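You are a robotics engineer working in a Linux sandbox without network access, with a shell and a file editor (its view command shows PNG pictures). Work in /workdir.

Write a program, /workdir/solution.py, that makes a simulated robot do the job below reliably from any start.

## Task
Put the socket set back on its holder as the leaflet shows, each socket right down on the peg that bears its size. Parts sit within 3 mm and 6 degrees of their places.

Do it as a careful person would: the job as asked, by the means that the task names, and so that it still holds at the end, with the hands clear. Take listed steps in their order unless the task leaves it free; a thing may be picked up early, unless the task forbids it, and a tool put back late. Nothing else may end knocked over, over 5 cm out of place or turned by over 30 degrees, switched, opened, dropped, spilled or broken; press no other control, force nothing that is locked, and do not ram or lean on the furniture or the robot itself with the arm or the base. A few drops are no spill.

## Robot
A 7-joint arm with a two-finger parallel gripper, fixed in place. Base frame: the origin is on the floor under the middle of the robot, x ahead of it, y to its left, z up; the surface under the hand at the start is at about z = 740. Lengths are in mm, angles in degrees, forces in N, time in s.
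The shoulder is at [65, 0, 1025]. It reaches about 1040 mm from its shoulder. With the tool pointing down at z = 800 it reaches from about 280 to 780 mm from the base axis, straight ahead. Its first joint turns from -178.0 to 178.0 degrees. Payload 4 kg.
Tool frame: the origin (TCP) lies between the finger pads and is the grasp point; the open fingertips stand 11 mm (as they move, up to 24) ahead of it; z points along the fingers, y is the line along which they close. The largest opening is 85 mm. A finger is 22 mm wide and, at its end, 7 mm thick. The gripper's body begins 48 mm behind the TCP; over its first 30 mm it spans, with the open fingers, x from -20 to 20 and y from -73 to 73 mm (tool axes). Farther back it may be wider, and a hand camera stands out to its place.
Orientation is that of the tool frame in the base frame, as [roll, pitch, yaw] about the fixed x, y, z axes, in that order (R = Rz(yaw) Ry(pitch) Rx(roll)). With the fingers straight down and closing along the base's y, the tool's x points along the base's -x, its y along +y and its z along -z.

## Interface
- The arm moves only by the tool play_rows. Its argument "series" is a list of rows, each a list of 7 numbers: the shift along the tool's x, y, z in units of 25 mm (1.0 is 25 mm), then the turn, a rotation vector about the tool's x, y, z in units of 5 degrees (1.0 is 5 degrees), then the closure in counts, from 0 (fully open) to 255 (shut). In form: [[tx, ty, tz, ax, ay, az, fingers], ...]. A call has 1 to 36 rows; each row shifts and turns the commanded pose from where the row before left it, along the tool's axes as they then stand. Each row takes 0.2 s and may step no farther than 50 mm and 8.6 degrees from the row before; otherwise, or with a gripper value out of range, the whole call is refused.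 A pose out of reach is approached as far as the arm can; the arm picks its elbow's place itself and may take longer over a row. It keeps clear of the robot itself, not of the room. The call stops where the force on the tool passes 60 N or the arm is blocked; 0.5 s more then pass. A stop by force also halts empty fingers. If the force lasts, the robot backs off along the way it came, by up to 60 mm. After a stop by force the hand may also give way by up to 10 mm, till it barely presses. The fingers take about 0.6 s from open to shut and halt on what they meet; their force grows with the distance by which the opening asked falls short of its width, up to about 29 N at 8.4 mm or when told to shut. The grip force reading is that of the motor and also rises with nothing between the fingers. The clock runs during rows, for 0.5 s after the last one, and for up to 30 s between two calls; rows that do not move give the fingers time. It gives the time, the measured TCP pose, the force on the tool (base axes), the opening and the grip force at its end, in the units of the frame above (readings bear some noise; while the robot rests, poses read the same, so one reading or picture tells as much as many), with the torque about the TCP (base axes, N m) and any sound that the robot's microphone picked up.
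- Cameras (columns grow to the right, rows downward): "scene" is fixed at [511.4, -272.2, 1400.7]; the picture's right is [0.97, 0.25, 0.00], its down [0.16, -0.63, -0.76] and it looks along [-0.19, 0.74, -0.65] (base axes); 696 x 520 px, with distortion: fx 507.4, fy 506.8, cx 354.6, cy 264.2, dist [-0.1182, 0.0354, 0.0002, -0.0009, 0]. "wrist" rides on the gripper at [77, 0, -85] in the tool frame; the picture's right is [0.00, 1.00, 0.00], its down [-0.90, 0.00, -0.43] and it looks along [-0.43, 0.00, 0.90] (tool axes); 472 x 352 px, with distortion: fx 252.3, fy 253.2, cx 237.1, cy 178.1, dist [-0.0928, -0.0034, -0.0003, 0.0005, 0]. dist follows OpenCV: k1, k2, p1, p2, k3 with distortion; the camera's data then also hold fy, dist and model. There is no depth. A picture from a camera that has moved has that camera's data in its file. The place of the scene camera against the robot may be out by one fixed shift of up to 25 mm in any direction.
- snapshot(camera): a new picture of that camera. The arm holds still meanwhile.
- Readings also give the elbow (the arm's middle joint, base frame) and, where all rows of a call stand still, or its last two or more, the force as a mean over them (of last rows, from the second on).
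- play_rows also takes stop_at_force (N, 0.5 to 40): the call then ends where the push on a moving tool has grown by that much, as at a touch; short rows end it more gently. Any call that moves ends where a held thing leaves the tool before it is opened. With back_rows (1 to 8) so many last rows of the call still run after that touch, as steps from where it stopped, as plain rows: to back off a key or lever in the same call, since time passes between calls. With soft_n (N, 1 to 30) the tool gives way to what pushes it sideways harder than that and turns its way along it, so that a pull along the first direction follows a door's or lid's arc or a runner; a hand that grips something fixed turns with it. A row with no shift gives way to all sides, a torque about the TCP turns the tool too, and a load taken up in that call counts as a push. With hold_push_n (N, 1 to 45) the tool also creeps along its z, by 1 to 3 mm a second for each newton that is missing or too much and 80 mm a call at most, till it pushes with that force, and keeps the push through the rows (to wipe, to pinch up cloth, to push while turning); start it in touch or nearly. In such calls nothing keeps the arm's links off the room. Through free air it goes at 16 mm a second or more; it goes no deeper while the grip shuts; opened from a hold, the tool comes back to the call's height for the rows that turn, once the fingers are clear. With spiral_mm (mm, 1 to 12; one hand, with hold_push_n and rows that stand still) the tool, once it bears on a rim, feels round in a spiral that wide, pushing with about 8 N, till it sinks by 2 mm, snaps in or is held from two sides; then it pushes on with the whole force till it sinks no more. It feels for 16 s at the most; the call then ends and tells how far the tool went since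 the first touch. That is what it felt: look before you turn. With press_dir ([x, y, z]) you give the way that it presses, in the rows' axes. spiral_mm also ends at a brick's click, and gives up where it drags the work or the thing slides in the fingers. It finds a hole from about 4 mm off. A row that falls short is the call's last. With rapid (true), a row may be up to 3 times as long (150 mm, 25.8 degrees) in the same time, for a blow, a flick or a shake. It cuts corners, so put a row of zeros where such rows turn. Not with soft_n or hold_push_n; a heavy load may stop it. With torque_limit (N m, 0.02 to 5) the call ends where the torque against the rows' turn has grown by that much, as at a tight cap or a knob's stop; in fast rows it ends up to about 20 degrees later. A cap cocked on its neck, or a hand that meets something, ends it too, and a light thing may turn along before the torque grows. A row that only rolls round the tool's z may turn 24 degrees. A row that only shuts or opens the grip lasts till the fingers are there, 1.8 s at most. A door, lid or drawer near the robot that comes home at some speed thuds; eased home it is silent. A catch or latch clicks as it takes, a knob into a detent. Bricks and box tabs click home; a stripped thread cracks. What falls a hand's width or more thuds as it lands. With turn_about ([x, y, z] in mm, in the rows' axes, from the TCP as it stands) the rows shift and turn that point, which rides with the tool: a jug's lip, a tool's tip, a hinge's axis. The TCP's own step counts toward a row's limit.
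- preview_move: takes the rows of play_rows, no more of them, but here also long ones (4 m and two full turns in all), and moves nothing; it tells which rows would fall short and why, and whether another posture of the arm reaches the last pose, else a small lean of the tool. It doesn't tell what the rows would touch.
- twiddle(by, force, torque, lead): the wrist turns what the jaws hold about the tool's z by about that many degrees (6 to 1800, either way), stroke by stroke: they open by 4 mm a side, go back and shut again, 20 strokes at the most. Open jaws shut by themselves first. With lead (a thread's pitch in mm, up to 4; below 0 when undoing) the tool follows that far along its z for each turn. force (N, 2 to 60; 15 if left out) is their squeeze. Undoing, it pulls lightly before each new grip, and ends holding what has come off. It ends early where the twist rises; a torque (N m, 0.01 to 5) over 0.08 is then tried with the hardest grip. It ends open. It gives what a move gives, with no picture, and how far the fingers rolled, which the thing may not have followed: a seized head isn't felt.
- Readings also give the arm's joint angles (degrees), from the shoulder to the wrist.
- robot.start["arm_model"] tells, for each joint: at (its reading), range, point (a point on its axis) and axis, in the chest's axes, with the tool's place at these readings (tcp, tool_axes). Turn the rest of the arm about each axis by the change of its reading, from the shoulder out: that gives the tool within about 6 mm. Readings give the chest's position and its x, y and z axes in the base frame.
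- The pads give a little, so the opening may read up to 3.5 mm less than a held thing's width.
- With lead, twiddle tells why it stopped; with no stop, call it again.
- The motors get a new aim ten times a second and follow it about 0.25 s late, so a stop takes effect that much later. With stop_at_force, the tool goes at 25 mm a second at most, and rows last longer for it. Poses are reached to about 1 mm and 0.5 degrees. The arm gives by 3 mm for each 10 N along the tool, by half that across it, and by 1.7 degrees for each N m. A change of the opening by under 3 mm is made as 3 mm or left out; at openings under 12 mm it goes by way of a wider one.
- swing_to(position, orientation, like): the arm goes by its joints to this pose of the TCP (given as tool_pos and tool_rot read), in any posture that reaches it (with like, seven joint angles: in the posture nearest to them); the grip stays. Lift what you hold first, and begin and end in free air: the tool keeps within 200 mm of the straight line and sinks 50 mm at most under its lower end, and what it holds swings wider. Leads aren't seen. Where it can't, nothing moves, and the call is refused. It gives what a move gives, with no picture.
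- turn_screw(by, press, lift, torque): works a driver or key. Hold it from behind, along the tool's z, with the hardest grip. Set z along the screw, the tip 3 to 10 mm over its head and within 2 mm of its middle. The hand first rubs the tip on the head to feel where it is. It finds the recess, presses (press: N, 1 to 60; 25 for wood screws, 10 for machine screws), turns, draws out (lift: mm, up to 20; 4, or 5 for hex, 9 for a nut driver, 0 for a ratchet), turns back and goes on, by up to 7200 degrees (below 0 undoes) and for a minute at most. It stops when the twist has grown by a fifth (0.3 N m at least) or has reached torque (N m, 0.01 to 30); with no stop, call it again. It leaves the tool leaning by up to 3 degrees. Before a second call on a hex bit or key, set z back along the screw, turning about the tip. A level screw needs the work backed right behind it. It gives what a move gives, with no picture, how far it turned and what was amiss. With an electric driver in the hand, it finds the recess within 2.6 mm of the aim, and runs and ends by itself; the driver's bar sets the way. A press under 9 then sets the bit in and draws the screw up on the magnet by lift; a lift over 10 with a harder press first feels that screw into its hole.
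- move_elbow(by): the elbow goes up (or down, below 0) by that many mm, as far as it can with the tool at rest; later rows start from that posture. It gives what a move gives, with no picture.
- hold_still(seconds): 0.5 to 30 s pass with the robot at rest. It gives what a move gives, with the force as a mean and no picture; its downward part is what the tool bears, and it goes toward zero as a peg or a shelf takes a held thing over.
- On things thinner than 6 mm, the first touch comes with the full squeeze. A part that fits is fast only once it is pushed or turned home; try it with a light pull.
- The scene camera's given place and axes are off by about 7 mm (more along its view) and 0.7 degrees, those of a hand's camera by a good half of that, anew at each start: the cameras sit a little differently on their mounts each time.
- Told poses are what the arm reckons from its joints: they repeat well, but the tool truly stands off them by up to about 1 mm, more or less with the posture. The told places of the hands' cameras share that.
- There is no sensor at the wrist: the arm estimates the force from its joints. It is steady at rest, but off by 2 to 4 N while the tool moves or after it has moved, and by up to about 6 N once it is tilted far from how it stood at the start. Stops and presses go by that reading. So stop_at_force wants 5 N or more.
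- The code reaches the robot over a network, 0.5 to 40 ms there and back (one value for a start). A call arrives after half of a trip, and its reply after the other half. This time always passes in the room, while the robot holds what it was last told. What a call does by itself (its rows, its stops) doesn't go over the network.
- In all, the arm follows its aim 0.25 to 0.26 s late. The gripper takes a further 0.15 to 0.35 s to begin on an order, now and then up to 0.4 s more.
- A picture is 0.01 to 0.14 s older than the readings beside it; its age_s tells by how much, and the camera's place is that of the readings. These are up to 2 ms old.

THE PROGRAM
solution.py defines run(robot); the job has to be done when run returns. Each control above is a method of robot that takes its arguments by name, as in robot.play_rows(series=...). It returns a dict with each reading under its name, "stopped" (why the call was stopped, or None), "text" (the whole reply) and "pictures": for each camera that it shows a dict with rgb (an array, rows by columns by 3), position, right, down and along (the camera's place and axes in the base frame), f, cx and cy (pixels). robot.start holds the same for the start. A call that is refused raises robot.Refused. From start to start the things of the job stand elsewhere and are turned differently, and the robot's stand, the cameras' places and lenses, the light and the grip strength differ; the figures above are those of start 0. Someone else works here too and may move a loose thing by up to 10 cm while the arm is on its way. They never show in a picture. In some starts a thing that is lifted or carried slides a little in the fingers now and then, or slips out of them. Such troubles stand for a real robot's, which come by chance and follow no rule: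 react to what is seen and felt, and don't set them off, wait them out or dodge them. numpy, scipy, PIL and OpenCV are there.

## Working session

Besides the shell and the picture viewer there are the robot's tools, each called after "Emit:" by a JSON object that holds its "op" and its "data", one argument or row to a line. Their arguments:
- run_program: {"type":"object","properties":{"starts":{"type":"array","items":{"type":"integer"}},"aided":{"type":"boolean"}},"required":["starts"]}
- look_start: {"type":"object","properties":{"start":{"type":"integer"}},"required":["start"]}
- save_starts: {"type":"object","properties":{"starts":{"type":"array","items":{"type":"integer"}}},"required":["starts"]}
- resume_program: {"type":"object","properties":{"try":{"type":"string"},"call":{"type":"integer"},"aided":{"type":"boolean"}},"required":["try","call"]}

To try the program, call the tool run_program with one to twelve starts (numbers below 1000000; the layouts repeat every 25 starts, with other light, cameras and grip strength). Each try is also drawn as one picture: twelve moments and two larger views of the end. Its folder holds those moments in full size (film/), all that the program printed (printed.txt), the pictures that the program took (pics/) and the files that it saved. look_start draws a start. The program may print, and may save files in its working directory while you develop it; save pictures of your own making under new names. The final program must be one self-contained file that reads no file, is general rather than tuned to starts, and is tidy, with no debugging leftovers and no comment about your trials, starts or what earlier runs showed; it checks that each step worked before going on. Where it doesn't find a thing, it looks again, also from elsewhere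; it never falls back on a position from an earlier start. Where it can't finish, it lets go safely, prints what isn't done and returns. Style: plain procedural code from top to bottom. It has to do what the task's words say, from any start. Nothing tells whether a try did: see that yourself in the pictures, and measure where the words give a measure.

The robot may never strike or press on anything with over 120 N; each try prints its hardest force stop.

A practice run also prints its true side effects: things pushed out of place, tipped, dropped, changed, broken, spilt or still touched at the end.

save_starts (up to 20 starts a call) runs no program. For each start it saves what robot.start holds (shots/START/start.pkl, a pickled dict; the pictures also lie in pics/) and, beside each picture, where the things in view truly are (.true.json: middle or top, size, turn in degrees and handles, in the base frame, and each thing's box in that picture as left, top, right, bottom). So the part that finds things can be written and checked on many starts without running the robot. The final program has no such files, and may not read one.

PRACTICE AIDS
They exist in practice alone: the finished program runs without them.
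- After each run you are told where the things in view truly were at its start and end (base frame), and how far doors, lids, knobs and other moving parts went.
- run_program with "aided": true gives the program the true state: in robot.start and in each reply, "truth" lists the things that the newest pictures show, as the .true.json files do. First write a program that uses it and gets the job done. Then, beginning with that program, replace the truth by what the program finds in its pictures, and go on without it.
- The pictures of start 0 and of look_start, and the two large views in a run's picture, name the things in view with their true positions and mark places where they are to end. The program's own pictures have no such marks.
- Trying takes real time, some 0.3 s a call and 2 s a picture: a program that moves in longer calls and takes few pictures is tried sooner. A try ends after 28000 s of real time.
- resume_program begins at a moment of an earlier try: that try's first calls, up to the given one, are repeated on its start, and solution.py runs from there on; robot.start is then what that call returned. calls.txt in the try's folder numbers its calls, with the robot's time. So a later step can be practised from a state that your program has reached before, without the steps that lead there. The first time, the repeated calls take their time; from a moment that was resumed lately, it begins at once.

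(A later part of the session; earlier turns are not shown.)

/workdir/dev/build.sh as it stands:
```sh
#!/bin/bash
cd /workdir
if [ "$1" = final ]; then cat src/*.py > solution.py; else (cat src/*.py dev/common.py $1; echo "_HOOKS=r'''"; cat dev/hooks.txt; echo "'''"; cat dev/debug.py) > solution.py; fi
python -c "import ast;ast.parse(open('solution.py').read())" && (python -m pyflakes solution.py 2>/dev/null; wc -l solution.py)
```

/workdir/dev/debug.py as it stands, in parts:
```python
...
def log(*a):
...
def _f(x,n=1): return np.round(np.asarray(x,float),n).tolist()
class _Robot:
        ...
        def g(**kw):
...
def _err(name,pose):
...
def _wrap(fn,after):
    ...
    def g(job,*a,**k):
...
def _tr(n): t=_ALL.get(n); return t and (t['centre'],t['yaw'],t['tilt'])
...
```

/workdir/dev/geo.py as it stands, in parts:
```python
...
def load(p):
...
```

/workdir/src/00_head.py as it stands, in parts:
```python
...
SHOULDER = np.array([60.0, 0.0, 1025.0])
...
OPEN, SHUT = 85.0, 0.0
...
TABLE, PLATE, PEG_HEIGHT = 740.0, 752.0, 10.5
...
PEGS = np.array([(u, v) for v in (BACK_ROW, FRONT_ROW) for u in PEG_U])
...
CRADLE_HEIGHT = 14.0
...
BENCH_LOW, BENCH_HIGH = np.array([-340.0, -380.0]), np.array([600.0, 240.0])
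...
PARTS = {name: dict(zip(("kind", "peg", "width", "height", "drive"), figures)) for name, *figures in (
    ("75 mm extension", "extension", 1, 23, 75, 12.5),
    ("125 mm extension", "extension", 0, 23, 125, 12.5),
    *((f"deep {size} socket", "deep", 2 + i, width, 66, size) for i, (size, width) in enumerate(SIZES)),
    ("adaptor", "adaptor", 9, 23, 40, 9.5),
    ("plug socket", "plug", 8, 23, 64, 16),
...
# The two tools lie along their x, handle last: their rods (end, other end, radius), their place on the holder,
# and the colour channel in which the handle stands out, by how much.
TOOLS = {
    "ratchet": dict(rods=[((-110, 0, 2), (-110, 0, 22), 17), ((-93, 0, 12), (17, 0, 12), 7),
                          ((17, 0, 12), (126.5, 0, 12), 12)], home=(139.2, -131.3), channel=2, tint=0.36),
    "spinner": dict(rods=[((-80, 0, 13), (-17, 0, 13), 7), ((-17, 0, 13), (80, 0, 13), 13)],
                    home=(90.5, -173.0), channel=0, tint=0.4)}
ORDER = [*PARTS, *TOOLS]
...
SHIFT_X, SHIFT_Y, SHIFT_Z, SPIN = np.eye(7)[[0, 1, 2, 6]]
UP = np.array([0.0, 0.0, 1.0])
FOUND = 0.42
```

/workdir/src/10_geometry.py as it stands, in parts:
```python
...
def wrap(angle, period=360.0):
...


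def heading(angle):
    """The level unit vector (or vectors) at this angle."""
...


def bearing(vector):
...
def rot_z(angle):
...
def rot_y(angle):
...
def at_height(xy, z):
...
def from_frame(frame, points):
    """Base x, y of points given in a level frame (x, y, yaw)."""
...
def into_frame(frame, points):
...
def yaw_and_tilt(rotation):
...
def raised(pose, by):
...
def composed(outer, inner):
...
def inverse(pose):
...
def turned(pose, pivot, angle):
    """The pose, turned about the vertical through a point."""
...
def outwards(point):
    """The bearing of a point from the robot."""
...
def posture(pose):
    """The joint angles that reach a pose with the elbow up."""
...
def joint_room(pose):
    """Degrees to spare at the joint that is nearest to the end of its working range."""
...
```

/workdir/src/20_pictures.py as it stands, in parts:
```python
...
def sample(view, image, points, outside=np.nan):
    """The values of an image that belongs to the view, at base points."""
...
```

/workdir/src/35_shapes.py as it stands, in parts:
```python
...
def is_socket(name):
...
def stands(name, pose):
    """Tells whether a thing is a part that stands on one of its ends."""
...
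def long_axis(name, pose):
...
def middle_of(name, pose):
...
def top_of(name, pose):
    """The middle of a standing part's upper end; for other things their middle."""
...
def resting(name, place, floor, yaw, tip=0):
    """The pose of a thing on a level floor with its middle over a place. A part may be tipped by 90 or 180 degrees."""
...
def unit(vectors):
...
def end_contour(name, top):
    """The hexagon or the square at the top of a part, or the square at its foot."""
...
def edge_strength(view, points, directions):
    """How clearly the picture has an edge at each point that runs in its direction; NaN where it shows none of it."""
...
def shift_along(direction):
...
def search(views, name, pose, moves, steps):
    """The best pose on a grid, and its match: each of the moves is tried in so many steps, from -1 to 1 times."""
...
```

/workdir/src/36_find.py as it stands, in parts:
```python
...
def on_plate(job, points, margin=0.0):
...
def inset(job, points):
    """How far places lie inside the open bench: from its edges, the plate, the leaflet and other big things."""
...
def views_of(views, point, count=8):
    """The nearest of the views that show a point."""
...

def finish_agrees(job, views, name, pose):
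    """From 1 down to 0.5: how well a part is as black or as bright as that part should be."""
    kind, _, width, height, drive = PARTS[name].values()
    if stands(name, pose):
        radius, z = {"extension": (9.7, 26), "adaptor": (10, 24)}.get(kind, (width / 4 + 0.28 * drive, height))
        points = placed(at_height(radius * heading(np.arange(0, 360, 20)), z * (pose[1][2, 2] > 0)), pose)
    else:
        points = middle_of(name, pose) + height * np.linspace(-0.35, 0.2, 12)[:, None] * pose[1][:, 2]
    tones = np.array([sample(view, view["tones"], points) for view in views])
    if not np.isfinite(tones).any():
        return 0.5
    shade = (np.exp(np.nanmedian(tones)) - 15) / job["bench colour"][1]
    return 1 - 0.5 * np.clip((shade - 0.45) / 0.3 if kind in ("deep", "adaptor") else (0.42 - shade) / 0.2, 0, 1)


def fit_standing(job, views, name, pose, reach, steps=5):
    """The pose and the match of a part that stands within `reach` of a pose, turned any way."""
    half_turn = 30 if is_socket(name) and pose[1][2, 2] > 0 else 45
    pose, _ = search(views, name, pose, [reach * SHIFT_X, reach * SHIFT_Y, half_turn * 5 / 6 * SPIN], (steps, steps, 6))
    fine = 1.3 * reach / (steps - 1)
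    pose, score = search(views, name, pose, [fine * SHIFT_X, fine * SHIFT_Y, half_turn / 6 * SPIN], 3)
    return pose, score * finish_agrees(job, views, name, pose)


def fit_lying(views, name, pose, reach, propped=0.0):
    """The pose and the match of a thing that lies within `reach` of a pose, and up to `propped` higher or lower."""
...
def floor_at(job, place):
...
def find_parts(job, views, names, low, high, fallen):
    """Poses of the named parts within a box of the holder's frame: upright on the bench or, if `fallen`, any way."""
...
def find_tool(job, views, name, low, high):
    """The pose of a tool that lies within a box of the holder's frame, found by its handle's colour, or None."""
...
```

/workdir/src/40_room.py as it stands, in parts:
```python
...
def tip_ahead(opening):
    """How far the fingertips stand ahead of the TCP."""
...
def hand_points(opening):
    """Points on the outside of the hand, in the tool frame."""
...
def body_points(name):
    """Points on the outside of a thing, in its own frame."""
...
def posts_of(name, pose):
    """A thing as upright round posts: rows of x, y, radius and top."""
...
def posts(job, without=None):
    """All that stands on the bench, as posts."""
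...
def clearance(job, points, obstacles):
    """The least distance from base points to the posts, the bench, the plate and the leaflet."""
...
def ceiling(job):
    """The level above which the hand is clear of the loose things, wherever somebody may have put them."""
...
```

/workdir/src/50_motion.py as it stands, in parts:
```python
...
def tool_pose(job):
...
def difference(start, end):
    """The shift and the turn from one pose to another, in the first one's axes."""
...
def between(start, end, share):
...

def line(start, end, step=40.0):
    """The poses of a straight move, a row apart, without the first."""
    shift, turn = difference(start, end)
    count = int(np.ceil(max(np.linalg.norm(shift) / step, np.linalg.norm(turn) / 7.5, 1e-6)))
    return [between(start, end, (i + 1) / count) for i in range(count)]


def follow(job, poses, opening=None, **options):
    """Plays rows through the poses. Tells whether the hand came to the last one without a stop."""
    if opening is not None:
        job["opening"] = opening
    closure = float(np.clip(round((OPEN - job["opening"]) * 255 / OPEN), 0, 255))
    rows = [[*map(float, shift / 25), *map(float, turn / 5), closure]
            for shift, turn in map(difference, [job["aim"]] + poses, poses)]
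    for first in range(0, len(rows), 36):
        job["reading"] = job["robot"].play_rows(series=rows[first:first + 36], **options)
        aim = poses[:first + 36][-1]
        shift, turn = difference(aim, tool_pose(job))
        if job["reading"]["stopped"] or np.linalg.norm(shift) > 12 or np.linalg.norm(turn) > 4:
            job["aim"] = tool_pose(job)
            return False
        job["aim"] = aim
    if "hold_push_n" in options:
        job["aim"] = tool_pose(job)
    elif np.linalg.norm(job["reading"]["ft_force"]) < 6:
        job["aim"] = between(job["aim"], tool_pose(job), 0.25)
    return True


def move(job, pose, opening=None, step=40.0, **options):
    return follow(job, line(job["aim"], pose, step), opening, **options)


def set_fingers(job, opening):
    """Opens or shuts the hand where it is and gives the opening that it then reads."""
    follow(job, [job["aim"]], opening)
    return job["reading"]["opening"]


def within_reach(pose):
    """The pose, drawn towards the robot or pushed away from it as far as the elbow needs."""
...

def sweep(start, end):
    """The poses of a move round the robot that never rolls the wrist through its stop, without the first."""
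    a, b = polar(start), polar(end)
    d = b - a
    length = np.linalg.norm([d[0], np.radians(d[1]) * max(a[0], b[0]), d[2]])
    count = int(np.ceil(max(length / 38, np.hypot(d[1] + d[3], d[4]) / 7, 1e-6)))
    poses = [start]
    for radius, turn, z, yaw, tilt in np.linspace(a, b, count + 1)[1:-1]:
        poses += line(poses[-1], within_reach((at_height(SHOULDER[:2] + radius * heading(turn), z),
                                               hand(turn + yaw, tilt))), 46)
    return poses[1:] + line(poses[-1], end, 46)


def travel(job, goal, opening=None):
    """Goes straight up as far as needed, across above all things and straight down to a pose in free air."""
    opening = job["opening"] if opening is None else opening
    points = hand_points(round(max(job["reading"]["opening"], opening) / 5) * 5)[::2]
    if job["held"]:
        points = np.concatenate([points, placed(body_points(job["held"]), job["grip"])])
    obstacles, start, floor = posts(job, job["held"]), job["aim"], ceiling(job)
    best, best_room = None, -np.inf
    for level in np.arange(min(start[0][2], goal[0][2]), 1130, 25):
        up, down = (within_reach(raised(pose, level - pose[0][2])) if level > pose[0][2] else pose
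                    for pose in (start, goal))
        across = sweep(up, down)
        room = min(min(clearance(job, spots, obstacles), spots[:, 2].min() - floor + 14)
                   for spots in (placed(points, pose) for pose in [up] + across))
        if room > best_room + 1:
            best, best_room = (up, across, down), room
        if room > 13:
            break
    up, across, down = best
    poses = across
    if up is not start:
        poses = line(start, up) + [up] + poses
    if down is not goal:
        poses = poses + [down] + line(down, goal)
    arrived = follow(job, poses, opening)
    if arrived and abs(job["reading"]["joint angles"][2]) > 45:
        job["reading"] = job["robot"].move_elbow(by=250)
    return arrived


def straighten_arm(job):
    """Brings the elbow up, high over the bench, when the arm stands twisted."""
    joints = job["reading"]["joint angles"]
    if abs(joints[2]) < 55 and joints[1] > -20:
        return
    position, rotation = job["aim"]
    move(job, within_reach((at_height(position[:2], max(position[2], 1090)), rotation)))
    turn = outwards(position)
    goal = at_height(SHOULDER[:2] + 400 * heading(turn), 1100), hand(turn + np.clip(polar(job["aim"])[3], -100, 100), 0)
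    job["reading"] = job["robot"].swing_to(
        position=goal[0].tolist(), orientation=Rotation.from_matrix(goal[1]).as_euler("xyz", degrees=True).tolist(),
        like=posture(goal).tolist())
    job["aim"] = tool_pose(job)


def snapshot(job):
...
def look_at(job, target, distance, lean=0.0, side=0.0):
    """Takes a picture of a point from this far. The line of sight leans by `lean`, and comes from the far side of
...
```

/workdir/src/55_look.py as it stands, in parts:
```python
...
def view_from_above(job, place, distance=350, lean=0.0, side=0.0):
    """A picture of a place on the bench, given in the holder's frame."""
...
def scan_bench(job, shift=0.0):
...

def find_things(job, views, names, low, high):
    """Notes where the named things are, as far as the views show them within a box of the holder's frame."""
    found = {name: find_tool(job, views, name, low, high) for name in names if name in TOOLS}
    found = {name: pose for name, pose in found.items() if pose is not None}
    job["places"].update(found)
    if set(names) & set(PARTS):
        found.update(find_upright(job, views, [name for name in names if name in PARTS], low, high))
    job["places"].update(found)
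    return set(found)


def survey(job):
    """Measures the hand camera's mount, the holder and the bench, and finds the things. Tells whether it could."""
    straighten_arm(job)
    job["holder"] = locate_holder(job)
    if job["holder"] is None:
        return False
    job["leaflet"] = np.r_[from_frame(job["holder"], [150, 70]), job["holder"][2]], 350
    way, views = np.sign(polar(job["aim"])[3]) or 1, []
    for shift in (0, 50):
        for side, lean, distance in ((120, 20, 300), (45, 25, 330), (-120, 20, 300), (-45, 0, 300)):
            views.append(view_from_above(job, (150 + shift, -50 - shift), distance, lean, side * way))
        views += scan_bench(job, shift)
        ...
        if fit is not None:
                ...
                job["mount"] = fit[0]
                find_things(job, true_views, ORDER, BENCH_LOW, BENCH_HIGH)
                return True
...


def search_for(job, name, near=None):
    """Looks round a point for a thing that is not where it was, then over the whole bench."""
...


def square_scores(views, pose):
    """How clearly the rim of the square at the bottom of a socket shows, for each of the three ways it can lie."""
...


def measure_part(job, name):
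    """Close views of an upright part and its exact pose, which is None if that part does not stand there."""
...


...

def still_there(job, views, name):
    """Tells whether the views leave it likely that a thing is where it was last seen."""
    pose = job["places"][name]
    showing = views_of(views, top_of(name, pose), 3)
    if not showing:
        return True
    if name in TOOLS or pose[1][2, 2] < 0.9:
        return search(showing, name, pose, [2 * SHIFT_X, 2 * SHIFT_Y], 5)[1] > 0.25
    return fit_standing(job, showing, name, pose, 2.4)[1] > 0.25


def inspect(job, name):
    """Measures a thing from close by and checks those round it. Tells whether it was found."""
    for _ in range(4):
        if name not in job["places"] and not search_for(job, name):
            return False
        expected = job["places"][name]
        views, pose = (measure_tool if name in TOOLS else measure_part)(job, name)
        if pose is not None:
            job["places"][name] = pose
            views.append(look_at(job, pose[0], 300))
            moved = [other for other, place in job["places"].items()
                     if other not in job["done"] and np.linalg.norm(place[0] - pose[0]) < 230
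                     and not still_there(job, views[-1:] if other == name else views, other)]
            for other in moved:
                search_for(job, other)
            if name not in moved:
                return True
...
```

```bash
cd /workdir && python - <<'EOF'
s=open('src/36_find.py').read()
a=s.index('def finish_agrees'); b=s.index('def fit_standing')
s=s[:a]+'''def finish_agrees(job, views, name, pose):
    """From 1 downwards: how well a part is as grey, and as black or as bright, as that part should be."""
    kind, _, width, height, drive = PARTS[name].values()
    if stands(name, pose):
        radius, z = {"extension": (9.7, 26), "adaptor": (10, 24)}.get(kind, (width / 4 + 0.28 * drive, height))
        points = placed(at_height(radius * heading(np.arange(0, 360, 20)), z * (pose[1][2, 2] > 0)), pose)
    else:
        points = np.concatenate([placed(np.linspace(a, b, 9)[1:-1], pose) + side * radius * np.cross(UP, pose[1][:, 2])
                                 for a, b, radius in rods(name, False) for side in (-0.7, 0, 0.7)])
    seen = np.exp([sample(view, view["tones"], points) for view in views]) - 15
    seen = seen[np.isfinite(seen[..., 0])]
    if not len(seen):
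        return 0.5
    warm, bright = job["bench colour"]
    grey = np.mean(abs((seen[:, 0] - seen[:, 2]) / (seen[:, 0] + seen[:, 2] + 10) - warm + 0.05) < 0.17)
    shade = np.median(seen) / bright
    wrong = np.clip((shade - 0.45) / 0.3 if kind in ("deep", "adaptor") else (0.42 - shade) / 0.2, 0, 1)
    return (1 - wrong / 2) * min(1, grey / 0.7)


'''+s[b:]
open('src/36_find.py','w').write(s)

s=open('src/50_motion.py').read()
a=s.index('def line('); b=s.index('def move(')
s=s[:a]+'''def line(start, end, step=40.0):
    """The poses of a straight move, a row apart, without the first."""
    shift, turn = difference(start, end)
    count = int(np.ceil(max(np.linalg.norm(shift) / step, np.linalg.norm(turn) / 7.5, 1e-6)))
    return [between(start, end, (i + 1) / count) for i in range(count)]


def play(job, poses, **options):
    """Plays one call's rows through the poses. Tells whether it ran without a stop."""
    closure = float(np.clip(round((OPEN - job["opening"]) * 255 / OPEN), 0, 255))
    rows = [[*map(float, shift / 25), *map(float, turn / 5), closure]
            for shift, turn in map(difference, [job["aim"]] + poses, poses)]
    job["reading"] = job["robot"].play_rows(series=rows, **options)
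    job["aim"] = tool_pose(job) if job["reading"]["stopped"] else poses[-1]
    return not job["reading"]["stopped"]


def follow(job, poses, opening=None, **options):
    """Goes through the poses in free air. Tells whether the hand came to the last one."""
    if opening is not None:
        job["opening"] = opening
    for first in range(0, len(poses), 36):
        if not play(job, poses[first:first + 36], **options):
            return False
        shift, turn = difference(job["aim"], tool_pose(job))
        if np.linalg.norm(shift) > 12 or np.linalg.norm(turn) > 4:
            job["aim"] = tool_pose(job)
            return False
    job["aim"] = between(job["aim"], tool_pose(job), 0.25)
    return True


'''+s[b:]
s=s.replace('''    follow(job, [job["aim"]], opening)
    return job["reading"]["opening"]''','''    job["opening"] = opening
    if not play(job, [job["aim"]]):
        play(job, [job["aim"]])''').replace('"""Opens or shuts the hand where it is and gives the opening that it then reads."""','"""Opens or shuts the hand where it is."""')
s=s.replace('def sweep(start, end):','def sweep(start, end, step=38.0):').replace("max(length / 38, np.hypot(d[1] + d[3], d[4]) / 7, 1e-6)","max(length / step, np.hypot(d[1] + d[3], d[4]) / 7, 1e-6)")
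a=s.index('def travel('); b=s.index('def straighten_arm')
s=s[:a]+'''def travel(job, goal, opening=None):
    """Goes straight up as far as needed, across above all things and straight down to a pose in free air."""
    opening = job["opening"] if opening is None else opening
    points, step = hand_points(round(max(job["reading"]["opening"], opening) / 5) * 5)[::2], 38
    if job["held"]:
        points, step = np.concatenate([points, placed(body_points(job["held"]), job["grip"])]), 20
    obstacles, start, floor = posts(job), job["aim"], ceiling(job)
    level, best, best_room = min(start[0][2], goal[0][2]), None, -np.inf
    while best is None or (best_room < 12 and level < 1130):
        up, down = (within_reach(raised(pose, level - pose[0][2])) if level > pose[0][2] else pose
                    for pose in (start, goal))
        across = sweep(up, down, step)
        room = min(min(clearance(job, spots, obstacles), spots[:, 2].min() - floor + 14)
                   for spots in (placed(points, pose) for pose in [up] + across))
        if room > best_room + 1:
            best, best_room = (up, across, down), room
        level += np.clip(14 - room, 10, 40)
    up, poses, down = best
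    if up is not start:
        poses = line(start, up, step) + [up] + poses
    if down is not goal:
        poses = poses + [down] + line(down, goal, step)
    arrived = follow(job, poses, opening)
    if arrived and abs(job["reading"]["joint angles"][2]) > 45 and abs(yaw_and_tilt(goal[1])[1]) < 46:
        job["reading"] = job["robot"].move_elbow(by=250)
    return arrived


def back_off(job, by=70.0):
    """Goes straight up, as far as the arm can of that."""
    move(job, within_reach(raised(job["aim"], by)), step=20)


def bear_down(job, tool, force, pivot=None, steer=0.6, beyond=2.0):
    """Lowers the hand towards a pose in short steps, until it pushes with `force` or is `beyond` the pose, and eases
    off again. Gives how far above the pose the hand came to rest.

    Under load the arm yields sideways, so each step steers it back. With a pivot, the hand rocks about the vertical
    through it while the way down is hard.
    """
    at_rest, last, rocked = np.array(job["reading"]["ft_force"]), np.inf, 0
    for _ in range(26):
        off, push = tool_pose(job)[0] - tool[0], job["reading"]["ft_force"] - at_rest
        stuck, last = last - off[2] < 0.3, off[2]
        rock = pivot is not None and stuck and push[2] > 8 and off[2] > 1.5 and rocked < 4
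        if off[2] < -beyond or (stuck and push[2] > force - 1.5 and not rock):
            break
        down = np.clip((force - push[2]) / 2, 0, 3)
        aim = job["aim"][0] + np.r_[push[:2] / 8 - steer * off[:2], -down], tool[1]
        rocked += rock
        swings = [turned(aim, pivot, side * (1 + 1.5 * rocked)) for side in (1, 1, 0, -1, -1)] if rock else []
        if not play(job, swings + [aim]):
            break
    left = tool_pose(job)[0][2] - tool[0][2]
    move(job, (tool_pose(job)[0], tool[1]), step=8)
    return left


'''+s[b:]
s=s.rstrip('\n')+'''


def look_from(job, target, distance, lean, direction):
    """Takes a picture of a point from the side that lies in a direction of the base frame."""
    side = wrap(direction - outwards(target))
    return look_at(job, target, distance, *((lean, side) if abs(side) < 100 else (-lean, wrap(side - 180))))
'''
open('src/50_motion.py','w').write(s)

s=open('src/55_look.py').read()
a=s.index('def find_things'); b=s.index('def survey')
s=s[:a]+'''def find_missing(job, views, fallen):
    """Notes where the things are that have no known place, as far as the views show them."""
    for name in set(TOOLS) - set(job["places"]):
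        pose = find_tool(job, views, name, BENCH_LOW, BENCH_HIGH)
        if pose is not None:
            job["places"][name] = pose
    names = [name for name in PARTS if name not in job["places"]]
    if names:
        job["places"].update(find_parts(job, views, names, BENCH_LOW, BENCH_HIGH, fallen))


'''+s[b:]
s=s.replace("find_things(job, true_views, ORDER, BENCH_LOW, BENCH_HIGH)","find_missing(job, true_views, False)")
a=s.index('def search_for'); b=s.index('def square_scores')
s=s[:a]+'''def still_there(job, views, name):
    """Tells whether the views leave it likely that a thing is where it was last seen."""
    pose = job["places"][name]
    showing = views_of(views, top_of(name, pose), 3)
    if not showing:
        return True
    if stands(name, pose):
        return fit_standing(job, showing, name, pose, 2.4)[1] > 0.25
    return search(showing, name, pose, [2 * SHIFT_X, 2 * SHIFT_Y], 5)[1] > 0.25


def take_stock(job, near=None, views=()):
    """Looks round a point and over the whole bench for the things that are not where they were."""
    views = list(views)
    if near is not None:
        views += [view_from_above(job, np.clip(into_frame(job["holder"], near) + step, BENCH_LOW + 60,
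                                               BENCH_HIGH - [60, 180]), 290)
                  for step in ((0, 0), (90, 60), (90, -100), (-90, -100), (-90, 60))]
    job["scans"] += 1
    views += scan_bench(job, 35 * (job["scans"] % 3 - 1))
    for name in set(job["places"]) - job["done"]:
        if not still_there(job, views, name):
            del job["places"][name]
    find_missing(job, views, True)


'''+s[b:]
a=s.index('def measure_part')
s=s[:a]+'''def measure_standing(job, name):
    """Close views of a standing part and its exact pose, which is None if that part does not stand there."""
    pose = job["places"][name]
    views = [look_at(job, top_of(name, pose), 135, 25, side) for side in (45, -45)]
    pose, score = fit_standing(job, views, name, pose, 5, 9)
    if on_plate(job, pose[0]):
        pose, _ = search(views, name, pose, [3 * SHIFT_X, 3 * SHIFT_Y, 10 * SHIFT_Z], (7, 7, 11))
        pose, score = fit_standing(job, views, name, pose, 2)
    if score < 0.5 * FOUND:
        return views, None
    views.append(look_at(job, top_of(name, pose), 120, 0, -30))
    place, floor = pose[0][:2], top_of(name, pose)[2] - PARTS[name]["height"]
    expected = name, 180 * (pose[1][2, 2] < 0)
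    rivals = {(other, 0) for other in set(PARTS) - job["done"]
              if abs(PARTS[other]["height"] - PARTS[name]["height"]) < 13} | {(name, 180 * is_socket(name)), expected}
    fits = {(other, tip): fit_standing(job, views, other, resting(other, place, floor, 0, tip), 1.6)
            for other, tip in rivals}
    other, tip = max(fits, key=lambda rival: fits[rival][1] + 0.08 * (rival == expected))
    pose, score = fits[other, tip]
    if score < FOUND:
        return views, None
    if other != name:
        job["places"][other] = pose
        return views, None
    for scale in (1, 0.4):
        pose, _ = search(views, name, pose, [0.6 * scale * SHIFT_X, 0.6 * scale * SHIFT_Y, 4 * scale * SPIN], 5)
    if tip or not is_socket(name):
        return views, pose
    for side in (15, 60, -75):
        views.append(look_at(job, top_of(name, pose), 120, 0, side))
        scores = square_scores(views[2:], pose)
        if np.diff(np.sort(scores))[-1] > 0.35:
            break
    return views, (pose[0], pose[1] @ rot_z(60 * scores.argmax()))


def reversed_part(name, pose):
    """The pose of a part that lies in the same place, end for end."""
    return composed(pose, (PARTS[name]["height"] * UP, rot_y(180)))


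def top_end_score(views, name, pose):
    """How much speaks for a lying socket's top being where the pose has it: its hexagon, its figures, the square."""
    height, score = PARTS[name]["height"], 0.0
    for top in (True, False):
        points, directions = end_contour(name, top)
        turns = [pose[1] @ rot_z(turn) for turn in np.linspace(0, 60 if top else 90, 9)[1:]]
        facing = [view for view in views
                  if unit(view["position"] - placed(height * top * UP, pose)) @ pose[1][:, 2] * (2 * top - 1) > 0.3]
        score += max(sum(np.nan_to_num(edge_strength(view, placed(points, (pose[0], turn)), directions @ turn.T)).mean()
                         for view in facing) for turn in turns)
    return score


def measure_lying(job, name):
    """Close views of a lying thing and its exact pose, which is None if it does not lie there."""
    pose = job["places"][name]
    middle, along = middle_of(name, pose), long_axis(name, pose)
    if name in TOOLS:
        views = [look_at(job, middle + shift * along, 190, lean, side)
                 for shift, lean, side in ((-50, 20, 60), (0, 0, 0), (50, 20, -60))]
    else:
        views = [look_from(job, middle, 150, lean, bearing(along) + side)
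                 for lean, side in ((40, 0), (25, 90), (40, 180), (25, 270))]
    poses = [pose] if name in TOOLS else [pose, reversed_part(name, pose)]
    pose, score = max((fit_lying(views, name, each, 6, 6) for each in poses), key=lambda fit: fit[1])
    flat = resting(name, middle_of(name, pose)[:2], floor_at(job, middle), bearing(long_axis(name, pose)), 90 * (name in PARTS))
    if np.linalg.norm(placed(body_points(name), flat) - placed(body_points(name), pose), axis=1).max() < 3.5:
        pose, score = fit_lying(views, name, flat, 1.5)
    if score * (finish_agrees(job, views, name, pose) if name in PARTS else 1) < FOUND:
        return views, None
    if is_socket(name):
        pose = max(pose, reversed_part(name, pose), key=lambda each: top_end_score(views, name, each))
    return views, pose


def measure(job, name):
    return (measure_standing if stands(name, job["places"][name]) else measure_lying)(job, name)


def inspect(job, name):
    """Measures a thing from close by and checks those round it. Tells whether it was found."""
    for _ in range(4):
        if name not in job["places"]:
            take_stock(job)
            continue
        views, pose = measure(job, name)
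        if pose is None:
            take_stock(job, job["places"].pop(name)[0], views)
            continue
        job["places"][name] = pose
        views.append(look_at(job, middle_of(name, pose), 300))
        moved = [other for other, place in job["places"].items()
                 if other not in job["done"] and np.linalg.norm(place[0] - pose[0]) < 230
                 and not still_there(job, views[-1:] if other == name else views, other)]
        if moved:
            take_stock(job, job["places"][moved[0]][0], views[-1:])
        if job["places"].get(name) is pose:
            return True
    return False
'''
open('src/55_look.py','w').write(s)
EOF
cat > src/60_grasp.py <<'EOF'


# ---------------------------------------------------------------- choosing grips and places

def width_at(name, along):
    """A thing's greatest diameter under a pad, at this place along its length."""
    axis = 0 if name in TOOLS else 2
    return max(2 * radius for a, b, radius in rods(name) if a[axis] - 13 < along < b[axis] + 13)


def grips(name, pose):
    """How a thing may go between the pads, best first: (point in its own frame, width, the hand's yaws)."""
    lengthwise = bearing(long_axis(name, pose)) + np.array([0, 180])
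    if name in TOOLS:
        return [(np.array([x, 0, 14.0]), width_at(name, x), lengthwise) for x in TOOLS[name]["grips"]]
    kind, _, _, height, _ = PARTS[name].values()
    if stands(name, pose):
        z = {"extension": height - 35, "adaptor": 21}.get(kind, height - 13 if pose[1][2, 2] > 0 else 13)
        return [(z * UP, width_at(name, z), bearing(pose[1][:, 0]) + np.arange(0, 360, 7.5))]
    across = [(z * UP, width_at(name, z), lengthwise) for z in height * np.array([0.58, 0.75, 0.4, 0.2])]
    by_the_ends = [(height / 2 * UP + shift * pose[1][:, 1] @ pose[1], height, lengthwise + 90) for shift in (0, 4, -4)]
    return across + by_the_ends * (height < OPEN - 8)


def pose_cost(job, pose, openings, obstacles, swing=0.0, pivot=None):
    """What speaks against bringing the hand down to a pose, and swinging it a little there; inf if it can't be done."""
    room, tilt = min(joint_room(pose), joint_room(raised(pose, 50))), yaw_and_tilt(pose[1])[1]
    if room < 0 or abs(tilt) > 71 or abs(pose[1][2, 1]) > 0.1:
        return np.inf
    poses = [turned(pose, pivot, angle) for angle in (-swing, swing)] if swing else [pose]
    gap = min(clearance(job, placed(hand_points(round(opening)), each), obstacles)
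              for each in poses for opening in openings)
    if gap < 1.2:
        return np.inf
    return 24 / min(gap, 10) + max(0, 12 - room) / 3 + max(0, abs(posture(pose)[6]) - 80) / 20 + abs(tilt) / 16


def grasps(job, name, tilt):
    """The ways to take a thing where it is with the hand at a tilt, as (cost, tool pose, width, opening)."""
    pose, obstacles, options = job["places"][name], posts(job, name), []
    own = np.array(posts_of(name, pose), np.float32)
    for rank, (point, width, yaws) in enumerate(grips(name, pose)):
        palm = hand_points(round(width))
        palm = palm[palm[:, 2] < -45]
        for rotation in (hand(yaw, tilt) for yaw in yaws):
            for penalty, margin, lift in ((0, 7, 0), (3, 4, 0), (4, 6, 3), (6, 4, 3), (9, 2.5, 4.5), (9, 5, 6.5)):
                tool = placed(point, pose) + lift * UP - rotation[:, 2] * (tip_ahead(width) - 11), rotation
                opening = min(width + 2 * margin, OPEN)
                cost = pose_cost(job, tool, (opening, width), obstacles)
                if cost < np.inf and clearance(job, placed(palm, tool), own) > 2:
                    options.append((cost + penalty + 1.5 * rank, tool, width, opening))
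                if cost < 8 or joint_room(tool) < 0:
                    break
    return sorted(options, key=lambda option: option[0])


def home(job, name, turn=0):
    """The pose in which a thing sits right on the holder."""
    place = TOOLS[name]["home"] if name in TOOLS else PEGS[PARTS[name]["peg"]]
    return at_height(from_frame(job["holder"], place), PLATE), rot_z(job["holder"][2] + turn)


def free_spots(job, name):
    """A few places on the open bench, well within reach, with the most room round them."""
    places, obstacles = job["bench"]["grid"][::5, ::5].reshape(-1, 2), posts(job, name)
    places = places[inset(job, places) > 35]
    room = np.min([inset(job, places) + 25, (np.linalg.norm(places[:, None] - obstacles[:, :2], axis=2)
                                             - obstacles[:, 2]).min(1)], 0)
    worth = np.minimum(room, 120) - np.maximum(abs(np.linalg.norm(places - SHOULDER[:2], axis=1) - 510) - 70, 0)
    spots = []
    for place in places[np.argsort(-worth)]:
        if len(spots) < 6 and all(np.linalg.norm(place - spot) > 55 for spot in spots):
            spots.append(place)
    return spots


def goals(job, name, grip, purpose, spots):
    """Where a thing that is held at `grip` may go: to its "home", or to "stand" or "lie" on one of the spots."""
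    if purpose == "home":
        return [home(job, name, turn) for turn in range(0, 90 if name in TOOLS else 360, 90)]
    x, y, z = long_axis(name, grip)
    if abs(y) > 0.5:
        tilt = 0
    else:
        tilt = wrap(90 - bearing([x, -z])) if purpose == "stand" else wrap(-bearing([x, -z]) - 15, 180) + 15
    poses = []
    for spot, turn in itertools.product(spots, range(-120, 121, 30)):
        rotation = hand(outwards(spot) + turn, tilt) @ grip[1]
        axis = long_axis(name, (0, rotation))
        level = resting(name, spot, TABLE, 0, 90 * (purpose == "lie" and name in PARTS))
        pose = middle_of(name, level) - middle_of(name, (0, rotation)), rotation
        suits = axis[2] > 0.99 if purpose == "stand" else name in TOOLS or abs(axis[:2] @ heading(outwards(spot))) < 0.6
        if suits and inset(job, placed(body_points(name), pose)).min() > 15:
            poses.append(pose)
    return poses


def best_goal(job, name, grip, width, purpose, spots=()):
    """(cost, goal) for the best of a held thing's goals; the cost is inf if the hand can bring it to none."""
    best, obstacles = (np.inf, None), posts(job, name)
    swing = 5 * (purpose == "home" and name in PARTS)
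    for goal in goals(job, name, grip, purpose, spots):
        cost = pose_cost(job, composed(goal, inverse(grip)), (width + 7,), obstacles, swing, goal[0])
        if purpose != "home" and cost < best[0]:
            body = placed(body_points(name), goal)
            gap = (np.linalg.norm(body[:, None, :2] - obstacles[:, :2], axis=2) - obstacles[:, 2]).min()
            cost += 200 / min(gap, 80) - 2.5 if gap > 15 else np.inf
        if cost < best[0]:
            best = cost, goal
    return best


def plan_grasp(job, name, purpose):
    """The best (tool pose, width, opening) for taking a thing so that the purpose can be served, or None."""
    best, best_cost, spots = None, np.inf, free_spots(job, name)
    for tilt in (0, 5, 10, -10, 15, 20, -20, 28, -28, 35, -35, 42, 55, 62):
        for cost, tool, width, opening in grasps(job, name, tilt)[:48]:
            if cost + 2.4 >= best_cost:
                break
            cost += best_goal(job, name, composed(inverse(tool), job["places"][name]), width, purpose, spots)[0]
            if cost < best_cost:
                best, best_cost = (tool, width, opening), cost
        if best_cost < 6.5 + abs(tilt) / 8:
            break
    return best


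# ---------------------------------------------------------------- taking and carrying things

def holding(job):
    return abs(job["reading"]["opening"] - job["width"] + 0.5) < 3.5


def let_go(job, margin=3.5):
    set_fingers(job, min(job["width"] + 2 * margin, OPEN))
    job["held"] = None
    back_off(job, 45)


def seen_in_hand(job):
    """Where the hand's camera shows the top of the held part: how far, across its sight, from where it should be."""
    name, view, tool = job["held"], snapshot(job), tool_pose(job)
    pose = start = composed(tool, job["grip"])
    across = np.cross(tool[1][:, 1], unit(top_of(name, pose) - view["position"]))
    for scale in (1, 0.15):
        pose, _ = search([view], name, pose, [9 * scale * shift_along(across), 5 * scale * SPIN,
                                              (0.5 + scale) * shift_along(tool[1][:, 1])], (19, 3, 5))
    return (pose[0] - start[0]) @ across


def take(job, name, tool, width, opening):
    """Grips a thing at a planned pose. Tells whether it is in the hand."""
    pose = job["places"][name]
    above = max(top for _, _, _, top in posts_of(name, pose)) - tool[0][2] + 45
    if not travel(job, raised(tool, above), opening):
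        back_off(job)
        return False
    if not still_there(job, [snapshot(job)], name):
        return False
    if not move(job, tool, step=10, stop_at_force=12):
        back_off(job)
        return False
    set_fingers(job, SHUT)
    job.update(held=name, grip=composed(inverse(tool_pose(job)), pose), width=width)
    if not holding(job):
        let_go(job, (opening - width) / 2)
        return False
    del job["places"][name]
    return True


def kept(job):
    """Tells whether the thing is still in the hand. If it has slipped out, it is looked for once it lies still."""
    if holding(job):
        return True
    job["held"] = None
    job["reading"] = job["robot"].hold_still(seconds=3)
    take_stock(job, tool_pose(job)[0])
    return False


def carry(job, goal, above):
    """Brings the held thing over a goal. Tells whether it came there."""
    for _ in range(2):
        arrived = travel(job, raised(composed(goal, inverse(job["grip"])), above))
        if not kept(job) or arrived:
            return job["held"] is not None
        back_off(job, 40)
    return False
EOF
cat > src/70_place.py <<'EOF'


# ---------------------------------------------------------------- setting things down

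def set_down(job, purpose):
    """Stands or lays the held thing on a free spot of the bench. Tells whether the hand is then empty."""
    name = job["held"]
    _, goal = best_goal(job, name, job["grip"], job["width"], purpose, free_spots(job, name))
    if goal is not None and carry(job, goal, 14):
        tool = composed(goal, inverse(job["grip"]))
        move(job, raised(tool, 5), step=5, stop_at_force=8)
        bear_down(job, tool, 5, beyond=5)
        if kept(job):
            job["places"][name] = goal
            let_go(job, 7)
    return job["held"] is None


def push_home(job, name):
    """Presses a part right down on its peg with the fingertips. Tells whether its top then is as low as it should."""
    pose, obstacles = job["places"][name], posts(job, name)
    opening = PARTS[name]["width"] - 16 if PARTS[name]["drive"] > 16 else SHUT
    options = []
    for turn, tilt in itertools.product(range(-90, 91, 15), (0, 5, 10)):
        rotation = hand(yaw_and_tilt(job["aim"][1])[0] + turn, tilt)
        tool = top_of(name, pose) - rotation[:, 2] * tip_ahead(opening) + 11 * heading(tilt)[1] * UP, rotation
        options.append((pose_cost(job, tool, (opening,), obstacles) + abs(turn) / 30 + tilt, tool))
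    tool = min(options, key=lambda option: option[0])[1]
    set_fingers(job, opening)
    high = np.inf
    if move(job, raised(tool, 22), step=20) and move(job, raised(tool, 6), step=8):
        for force, steer in ((24, 0.6), (32, 0.0), (40, 0.0)):
            high = bear_down(job, tool, force, steer=steer)
            if high < 0.7:
                break
    back_off(job, 40)
    return -2 < high < 1.2


def put_on_peg(job, name):
    """Works the held part onto its peg and pushes it home. Tells whether it sits right.

    The square in a socket can lie in three ways under its hexagon, so the other two are tried when it won't go on.
    """
    seen = seen_in_hand(job)
    for turn, force in ((0, 15), (60, 15), (60, 15), (60, 22)) if is_socket(name) else ((0, 15), (0, 22)):
        job["grip"] = composed(job["grip"], (0 * UP, rot_z(turn)))
        _, goal = best_goal(job, name, job["grip"], job["width"], "home")
        if goal is None:
            continue
        if not carry(job, goal, PEG_HEIGHT + 12):
            return False
        slid = seen_in_hand(job) - seen
        tool = composed(goal, inverse(job["grip"]))
        move(job, raised(tool, PEG_HEIGHT + 2), step=10)
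        left = bear_down(job, tool, force, goal[0])
        if not kept(job):
            return False
        if left < 6:
            job["places"][name] = goal
            let_go(job)
            return push_home(job, name)
        back_off(job, 20)
    return False


def put_in_cradle(job, name):
    """Lays the held tool in its cradle. Tells whether the camera then shows it there."""
    goal = home(job, name)
    if not carry(job, goal, CRADLE_HEIGHT + 12):
        return False
    tool = composed(goal, inverse(job["grip"]))
    move(job, raised(tool, CRADLE_HEIGHT + 2), step=10)
    left = bear_down(job, tool, 8)
    if not kept(job) or left > 4:
        return False
    job["places"][name] = goal
    let_go(job)
    _, pose = measure_lying(job, name)
    return pose is not None and np.linalg.norm(pose[0] - goal[0]) < 2.2 and np.trace(pose[1].T @ goal[1]) > 2.997
EOF
cat > src/90_run.py <<'EOF'


# ---------------------------------------------------------------- the job

def purposes(name, pose):
    """What may be done next with a thing, best first."""
    if name in TOOLS:
        return "home", "lie"
    if stands(name, pose):
        return ("home", "stand") if pose[1][2, 2] > 0 else ("lie",)
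    return "stand", "lie"


def put_back(job, name):
    """Brings a thing to its place, by way of a free spot where it has to be turned up or taken anew."""
    for _ in range(9):
        if not inspect(job, name):
            return False
        plans = ((purpose, plan_grasp(job, name, purpose)) for purpose in purposes(name, job["places"][name]))
        purpose, plan = next(((purpose, plan) for purpose, plan in plans if plan), (None, None))
        if plan is None:
            return False
        if not take(job, name, *plan):
            continue
        if purpose == "home":
            if (put_in_cradle if name in TOOLS else put_on_peg)(job, name):
                return True
            purpose = "lie" if name in TOOLS else "stand"
        if job["held"] and not set_down(job, purpose):
            return False
    return False


def run(robot):
    job = dict(robot=robot, reading=robot.start, opening=OPEN, mount=np.zeros(6), places={}, clutter=[], done=set(),
               held=None, scans=0)
    job["aim"] = tool_pose(job)
    if survey(job):
        for name in ORDER:
            if put_back(job, name):
                job["done"].add(name)
    view_from_above(job, (150, -80), 330)
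    print("Not done:", [name for name in ORDER if name not in job["done"]])
EOF
python - <<'EOF'
s=open('/workdir/src/00_head.py').read()
s=s.replace('''home=(139.2, -131.3), channel=2, tint=0.36),''','''home=(139.2, -131.3), grips=(-12, -24, -36, 0, 32, -50),
                    channel=2, tint=0.36),''').replace("home=(90.5, -173.0), channel=0","home=(90.5, -173.0), grips=(5, 20, 35), channel=0")
s=s.replace("# and the colour channel in which","# the places where they may be gripped, and the colour channel in which")
open('/workdir/src/00_head.py','w').write(s)
EOF
cat > dev/hooks.txt <<'EOF'
def _pp(n,p): return f"{_f(middle_of(n,p),0)} axis {bearing(long_axis(n,p)):.0f}/{np.degrees(np.arcsin(long_axis(n,p)[2].clip(-1,1))):.0f}"
_wrap('survey',lambda j,a,k,r:f"{r} holder {_f(j['holder'],2)} mount {_f(j['mount'],2)} missing {[n for n in ORDER if n not in j['places']]}")
def _fm(job,views,fallen):
    miss=[n for n in ORDER if n not in job['places']]; _fm0(job,views,fallen)
    if fallen:
        for n in miss: log('  FIND',n,_pp(n,job['places'][n]) if n in job['places'] else 'NONE','true',_tr(n))
_fm0,find_missing=find_missing,_fm
_wrap('measure',lambda j,a,k,r:f"{a[0]} {len(r[0])} views "+('NONE' if r[1] is None else _pp(a[0],r[1])+' '+_err(a[0],r[1])))
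_wrap('put_in_cradle',lambda j,a,k,r:f"{r}")
_wrap('measure_lying',lambda j,a,k,r:f"{a[0]} off home {_f(into_frame(j['holder'],r[1][0])-TOOLS[a[0]]['home'])} z {r[1][0][2]:.1f} yaw {wrap(bearing(r[1][1][:,0])-j['holder'][2]):.1f}" if a[0] in TOOLS and r[1] else None)
_wrap('plan_grasp',lambda j,a,k,r:a[1]+' '+('NONE' if r is None else f"tilt {yaw_and_tilt(r[0][1])[1]:.0f} q {_f(posture(r[0])[3:],0)} width {r[1]} open {r[2]} gap {clearance(j,placed(hand_points(round(r[2])),r[0]),posts(j,a[0])):.1f}"))
_wrap('take',lambda j,a,k,r:f"{r} opening {j['reading']['opening']} q {_f(j['reading']['joint angles'],0)}")
_wrap('seen_in_hand',lambda j,a,k,r:f"{r:.1f} "+_err(j['held'],composed(tool_pose(j),j['grip'])))
_wrap('bear_down',lambda j,a,k,r:f"{a[1]} left {r:.1f} xy {_f((tool_pose(j)[0]-a[0][0])[:2])} tilt {yaw_and_tilt(a[0][1])[1]:.0f} {'held' if j['held'] else 'tips'}")
_wrap('push_home',lambda j,a,k,r:(snapshot(j),f"{a[0]} {r} "+_err(a[0],j['places'][a[0]]))[1])
_wrap('set_down',lambda j,a,k,r:f"{a[0]} {r} q {_f(j['reading']['joint angles'],0)}")
_wrap('put_back',lambda j,a,k,r:f"{a[0]} {r}\n")
EOF
cat > /tmp/x.py <<'EOF'
_LAID=set(); _purposes=purposes
def purposes(name,pose):
    if name not in _LAID and name in PARTS:
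        _LAID.add(name); return ("lie",)+_purposes(name,pose)
    return _purposes(name,pose)
EOF
dev/build.sh /tmp/x.py
cat > /tmp/q.py <<'EOF'
exec(open('dev/lib.py').read())
J=pickle.load(open('cache/jobs.pkl','rb'))
for s in map(int,sys.argv[1:]):
  job=J[s]; job['held']=None
  for n in ORDER:
    out=[]; t=time.time()
    for k in range(5):
      ps=purposes(n,job['places'][n]); 
      if k==0 and n in PARTS and s==7: ps=('lie',)+ps
      for purpose in ps:
        p=plan_grasp(job,n,purpose)
        if p: break
      else: out.append('NONE'); break
      grip=composed(inverse(p[0]),job['places'][n]); c,g=best_goal(job,n,grip,p[1],purpose,free_spots(job,n)); T=composed(g,inverse(grip))
      out.append(f"{purpose} {yaw_and_tilt(p[0][1])[1]:.0f}>{yaw_and_tilt(T[1])[1]:.0f} w{p[1]} {pose_cost(job,p[0],p[1:],posts(job,n)):.0f}/{c:.0f}"+(f" {into_frame(job['holder'],g[0]).round()}" if purpose!='home' else '')); job['places'][n]=g
      if purpose=='home': break
    job['places'][n]=home(job,n)
    if len(out)>1 or out[0]=='NONE': print(s,n,out,f'{time.time()-t:.0f}s')
EOF
python /tmp/q.py 1 4 18 7
```

```text
1645 solution.py
1 ratchet ['lie 0>0 w14 16/3 [ 440. -120.]', 'home 0>0 w14 4/4'] 9s
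18 short 24 socket ['stand 0>0 w34.0 7/2 [425. -30.]', 'home 5>5 w34.0 3/4'] 16s
7 deep 24 socket ['lie 62>-28 w34.0 8/11 [ -37. -264.]', 'stand -20>70 w34.0 5/11 [ -70. -270.]', 'home 0>-0 w34.0 2/2'] 31s
7 deep 27 socket ['lie 62>-28 w38.0 9/7 [-103. -276.]', 'stand -20>70 w38.0 6/11 [ -70. -270.]', 'home 0>-0 w38.0 2/2'] 30s
7 deep 32 socket ['lie 62>-28 w44.0 10/5 [ 437. -255.]', 'stand -20>70 w44.0 4/11 [ -70. -270.]', 'home 0>0 w44.0 2/2'] 31s
7 short 24 socket ['lie 62>-28 w34.0 8/10 [ 445. -239.]', 'stand -28>62 w34.0 6/11 [ -70. -270.]', 'home 5>5 w34.0 3/4'] 25s
7 short 27 socket ['lie 62>-28 w38.0 9/7 [428. -90.]', 'stand -28>62 w38.0 8/10 [ 440. -105.]', 'home 5>5 w38.0 3/5'] 41s
7 short 32 socket ['lie 62>-28 w44.0 9/5 [ 452. -135.]', 'stand -28>62 w44.0 5/10 [-130. -210.]', 'home 5>5 w44.0 3/5'] 32s
```

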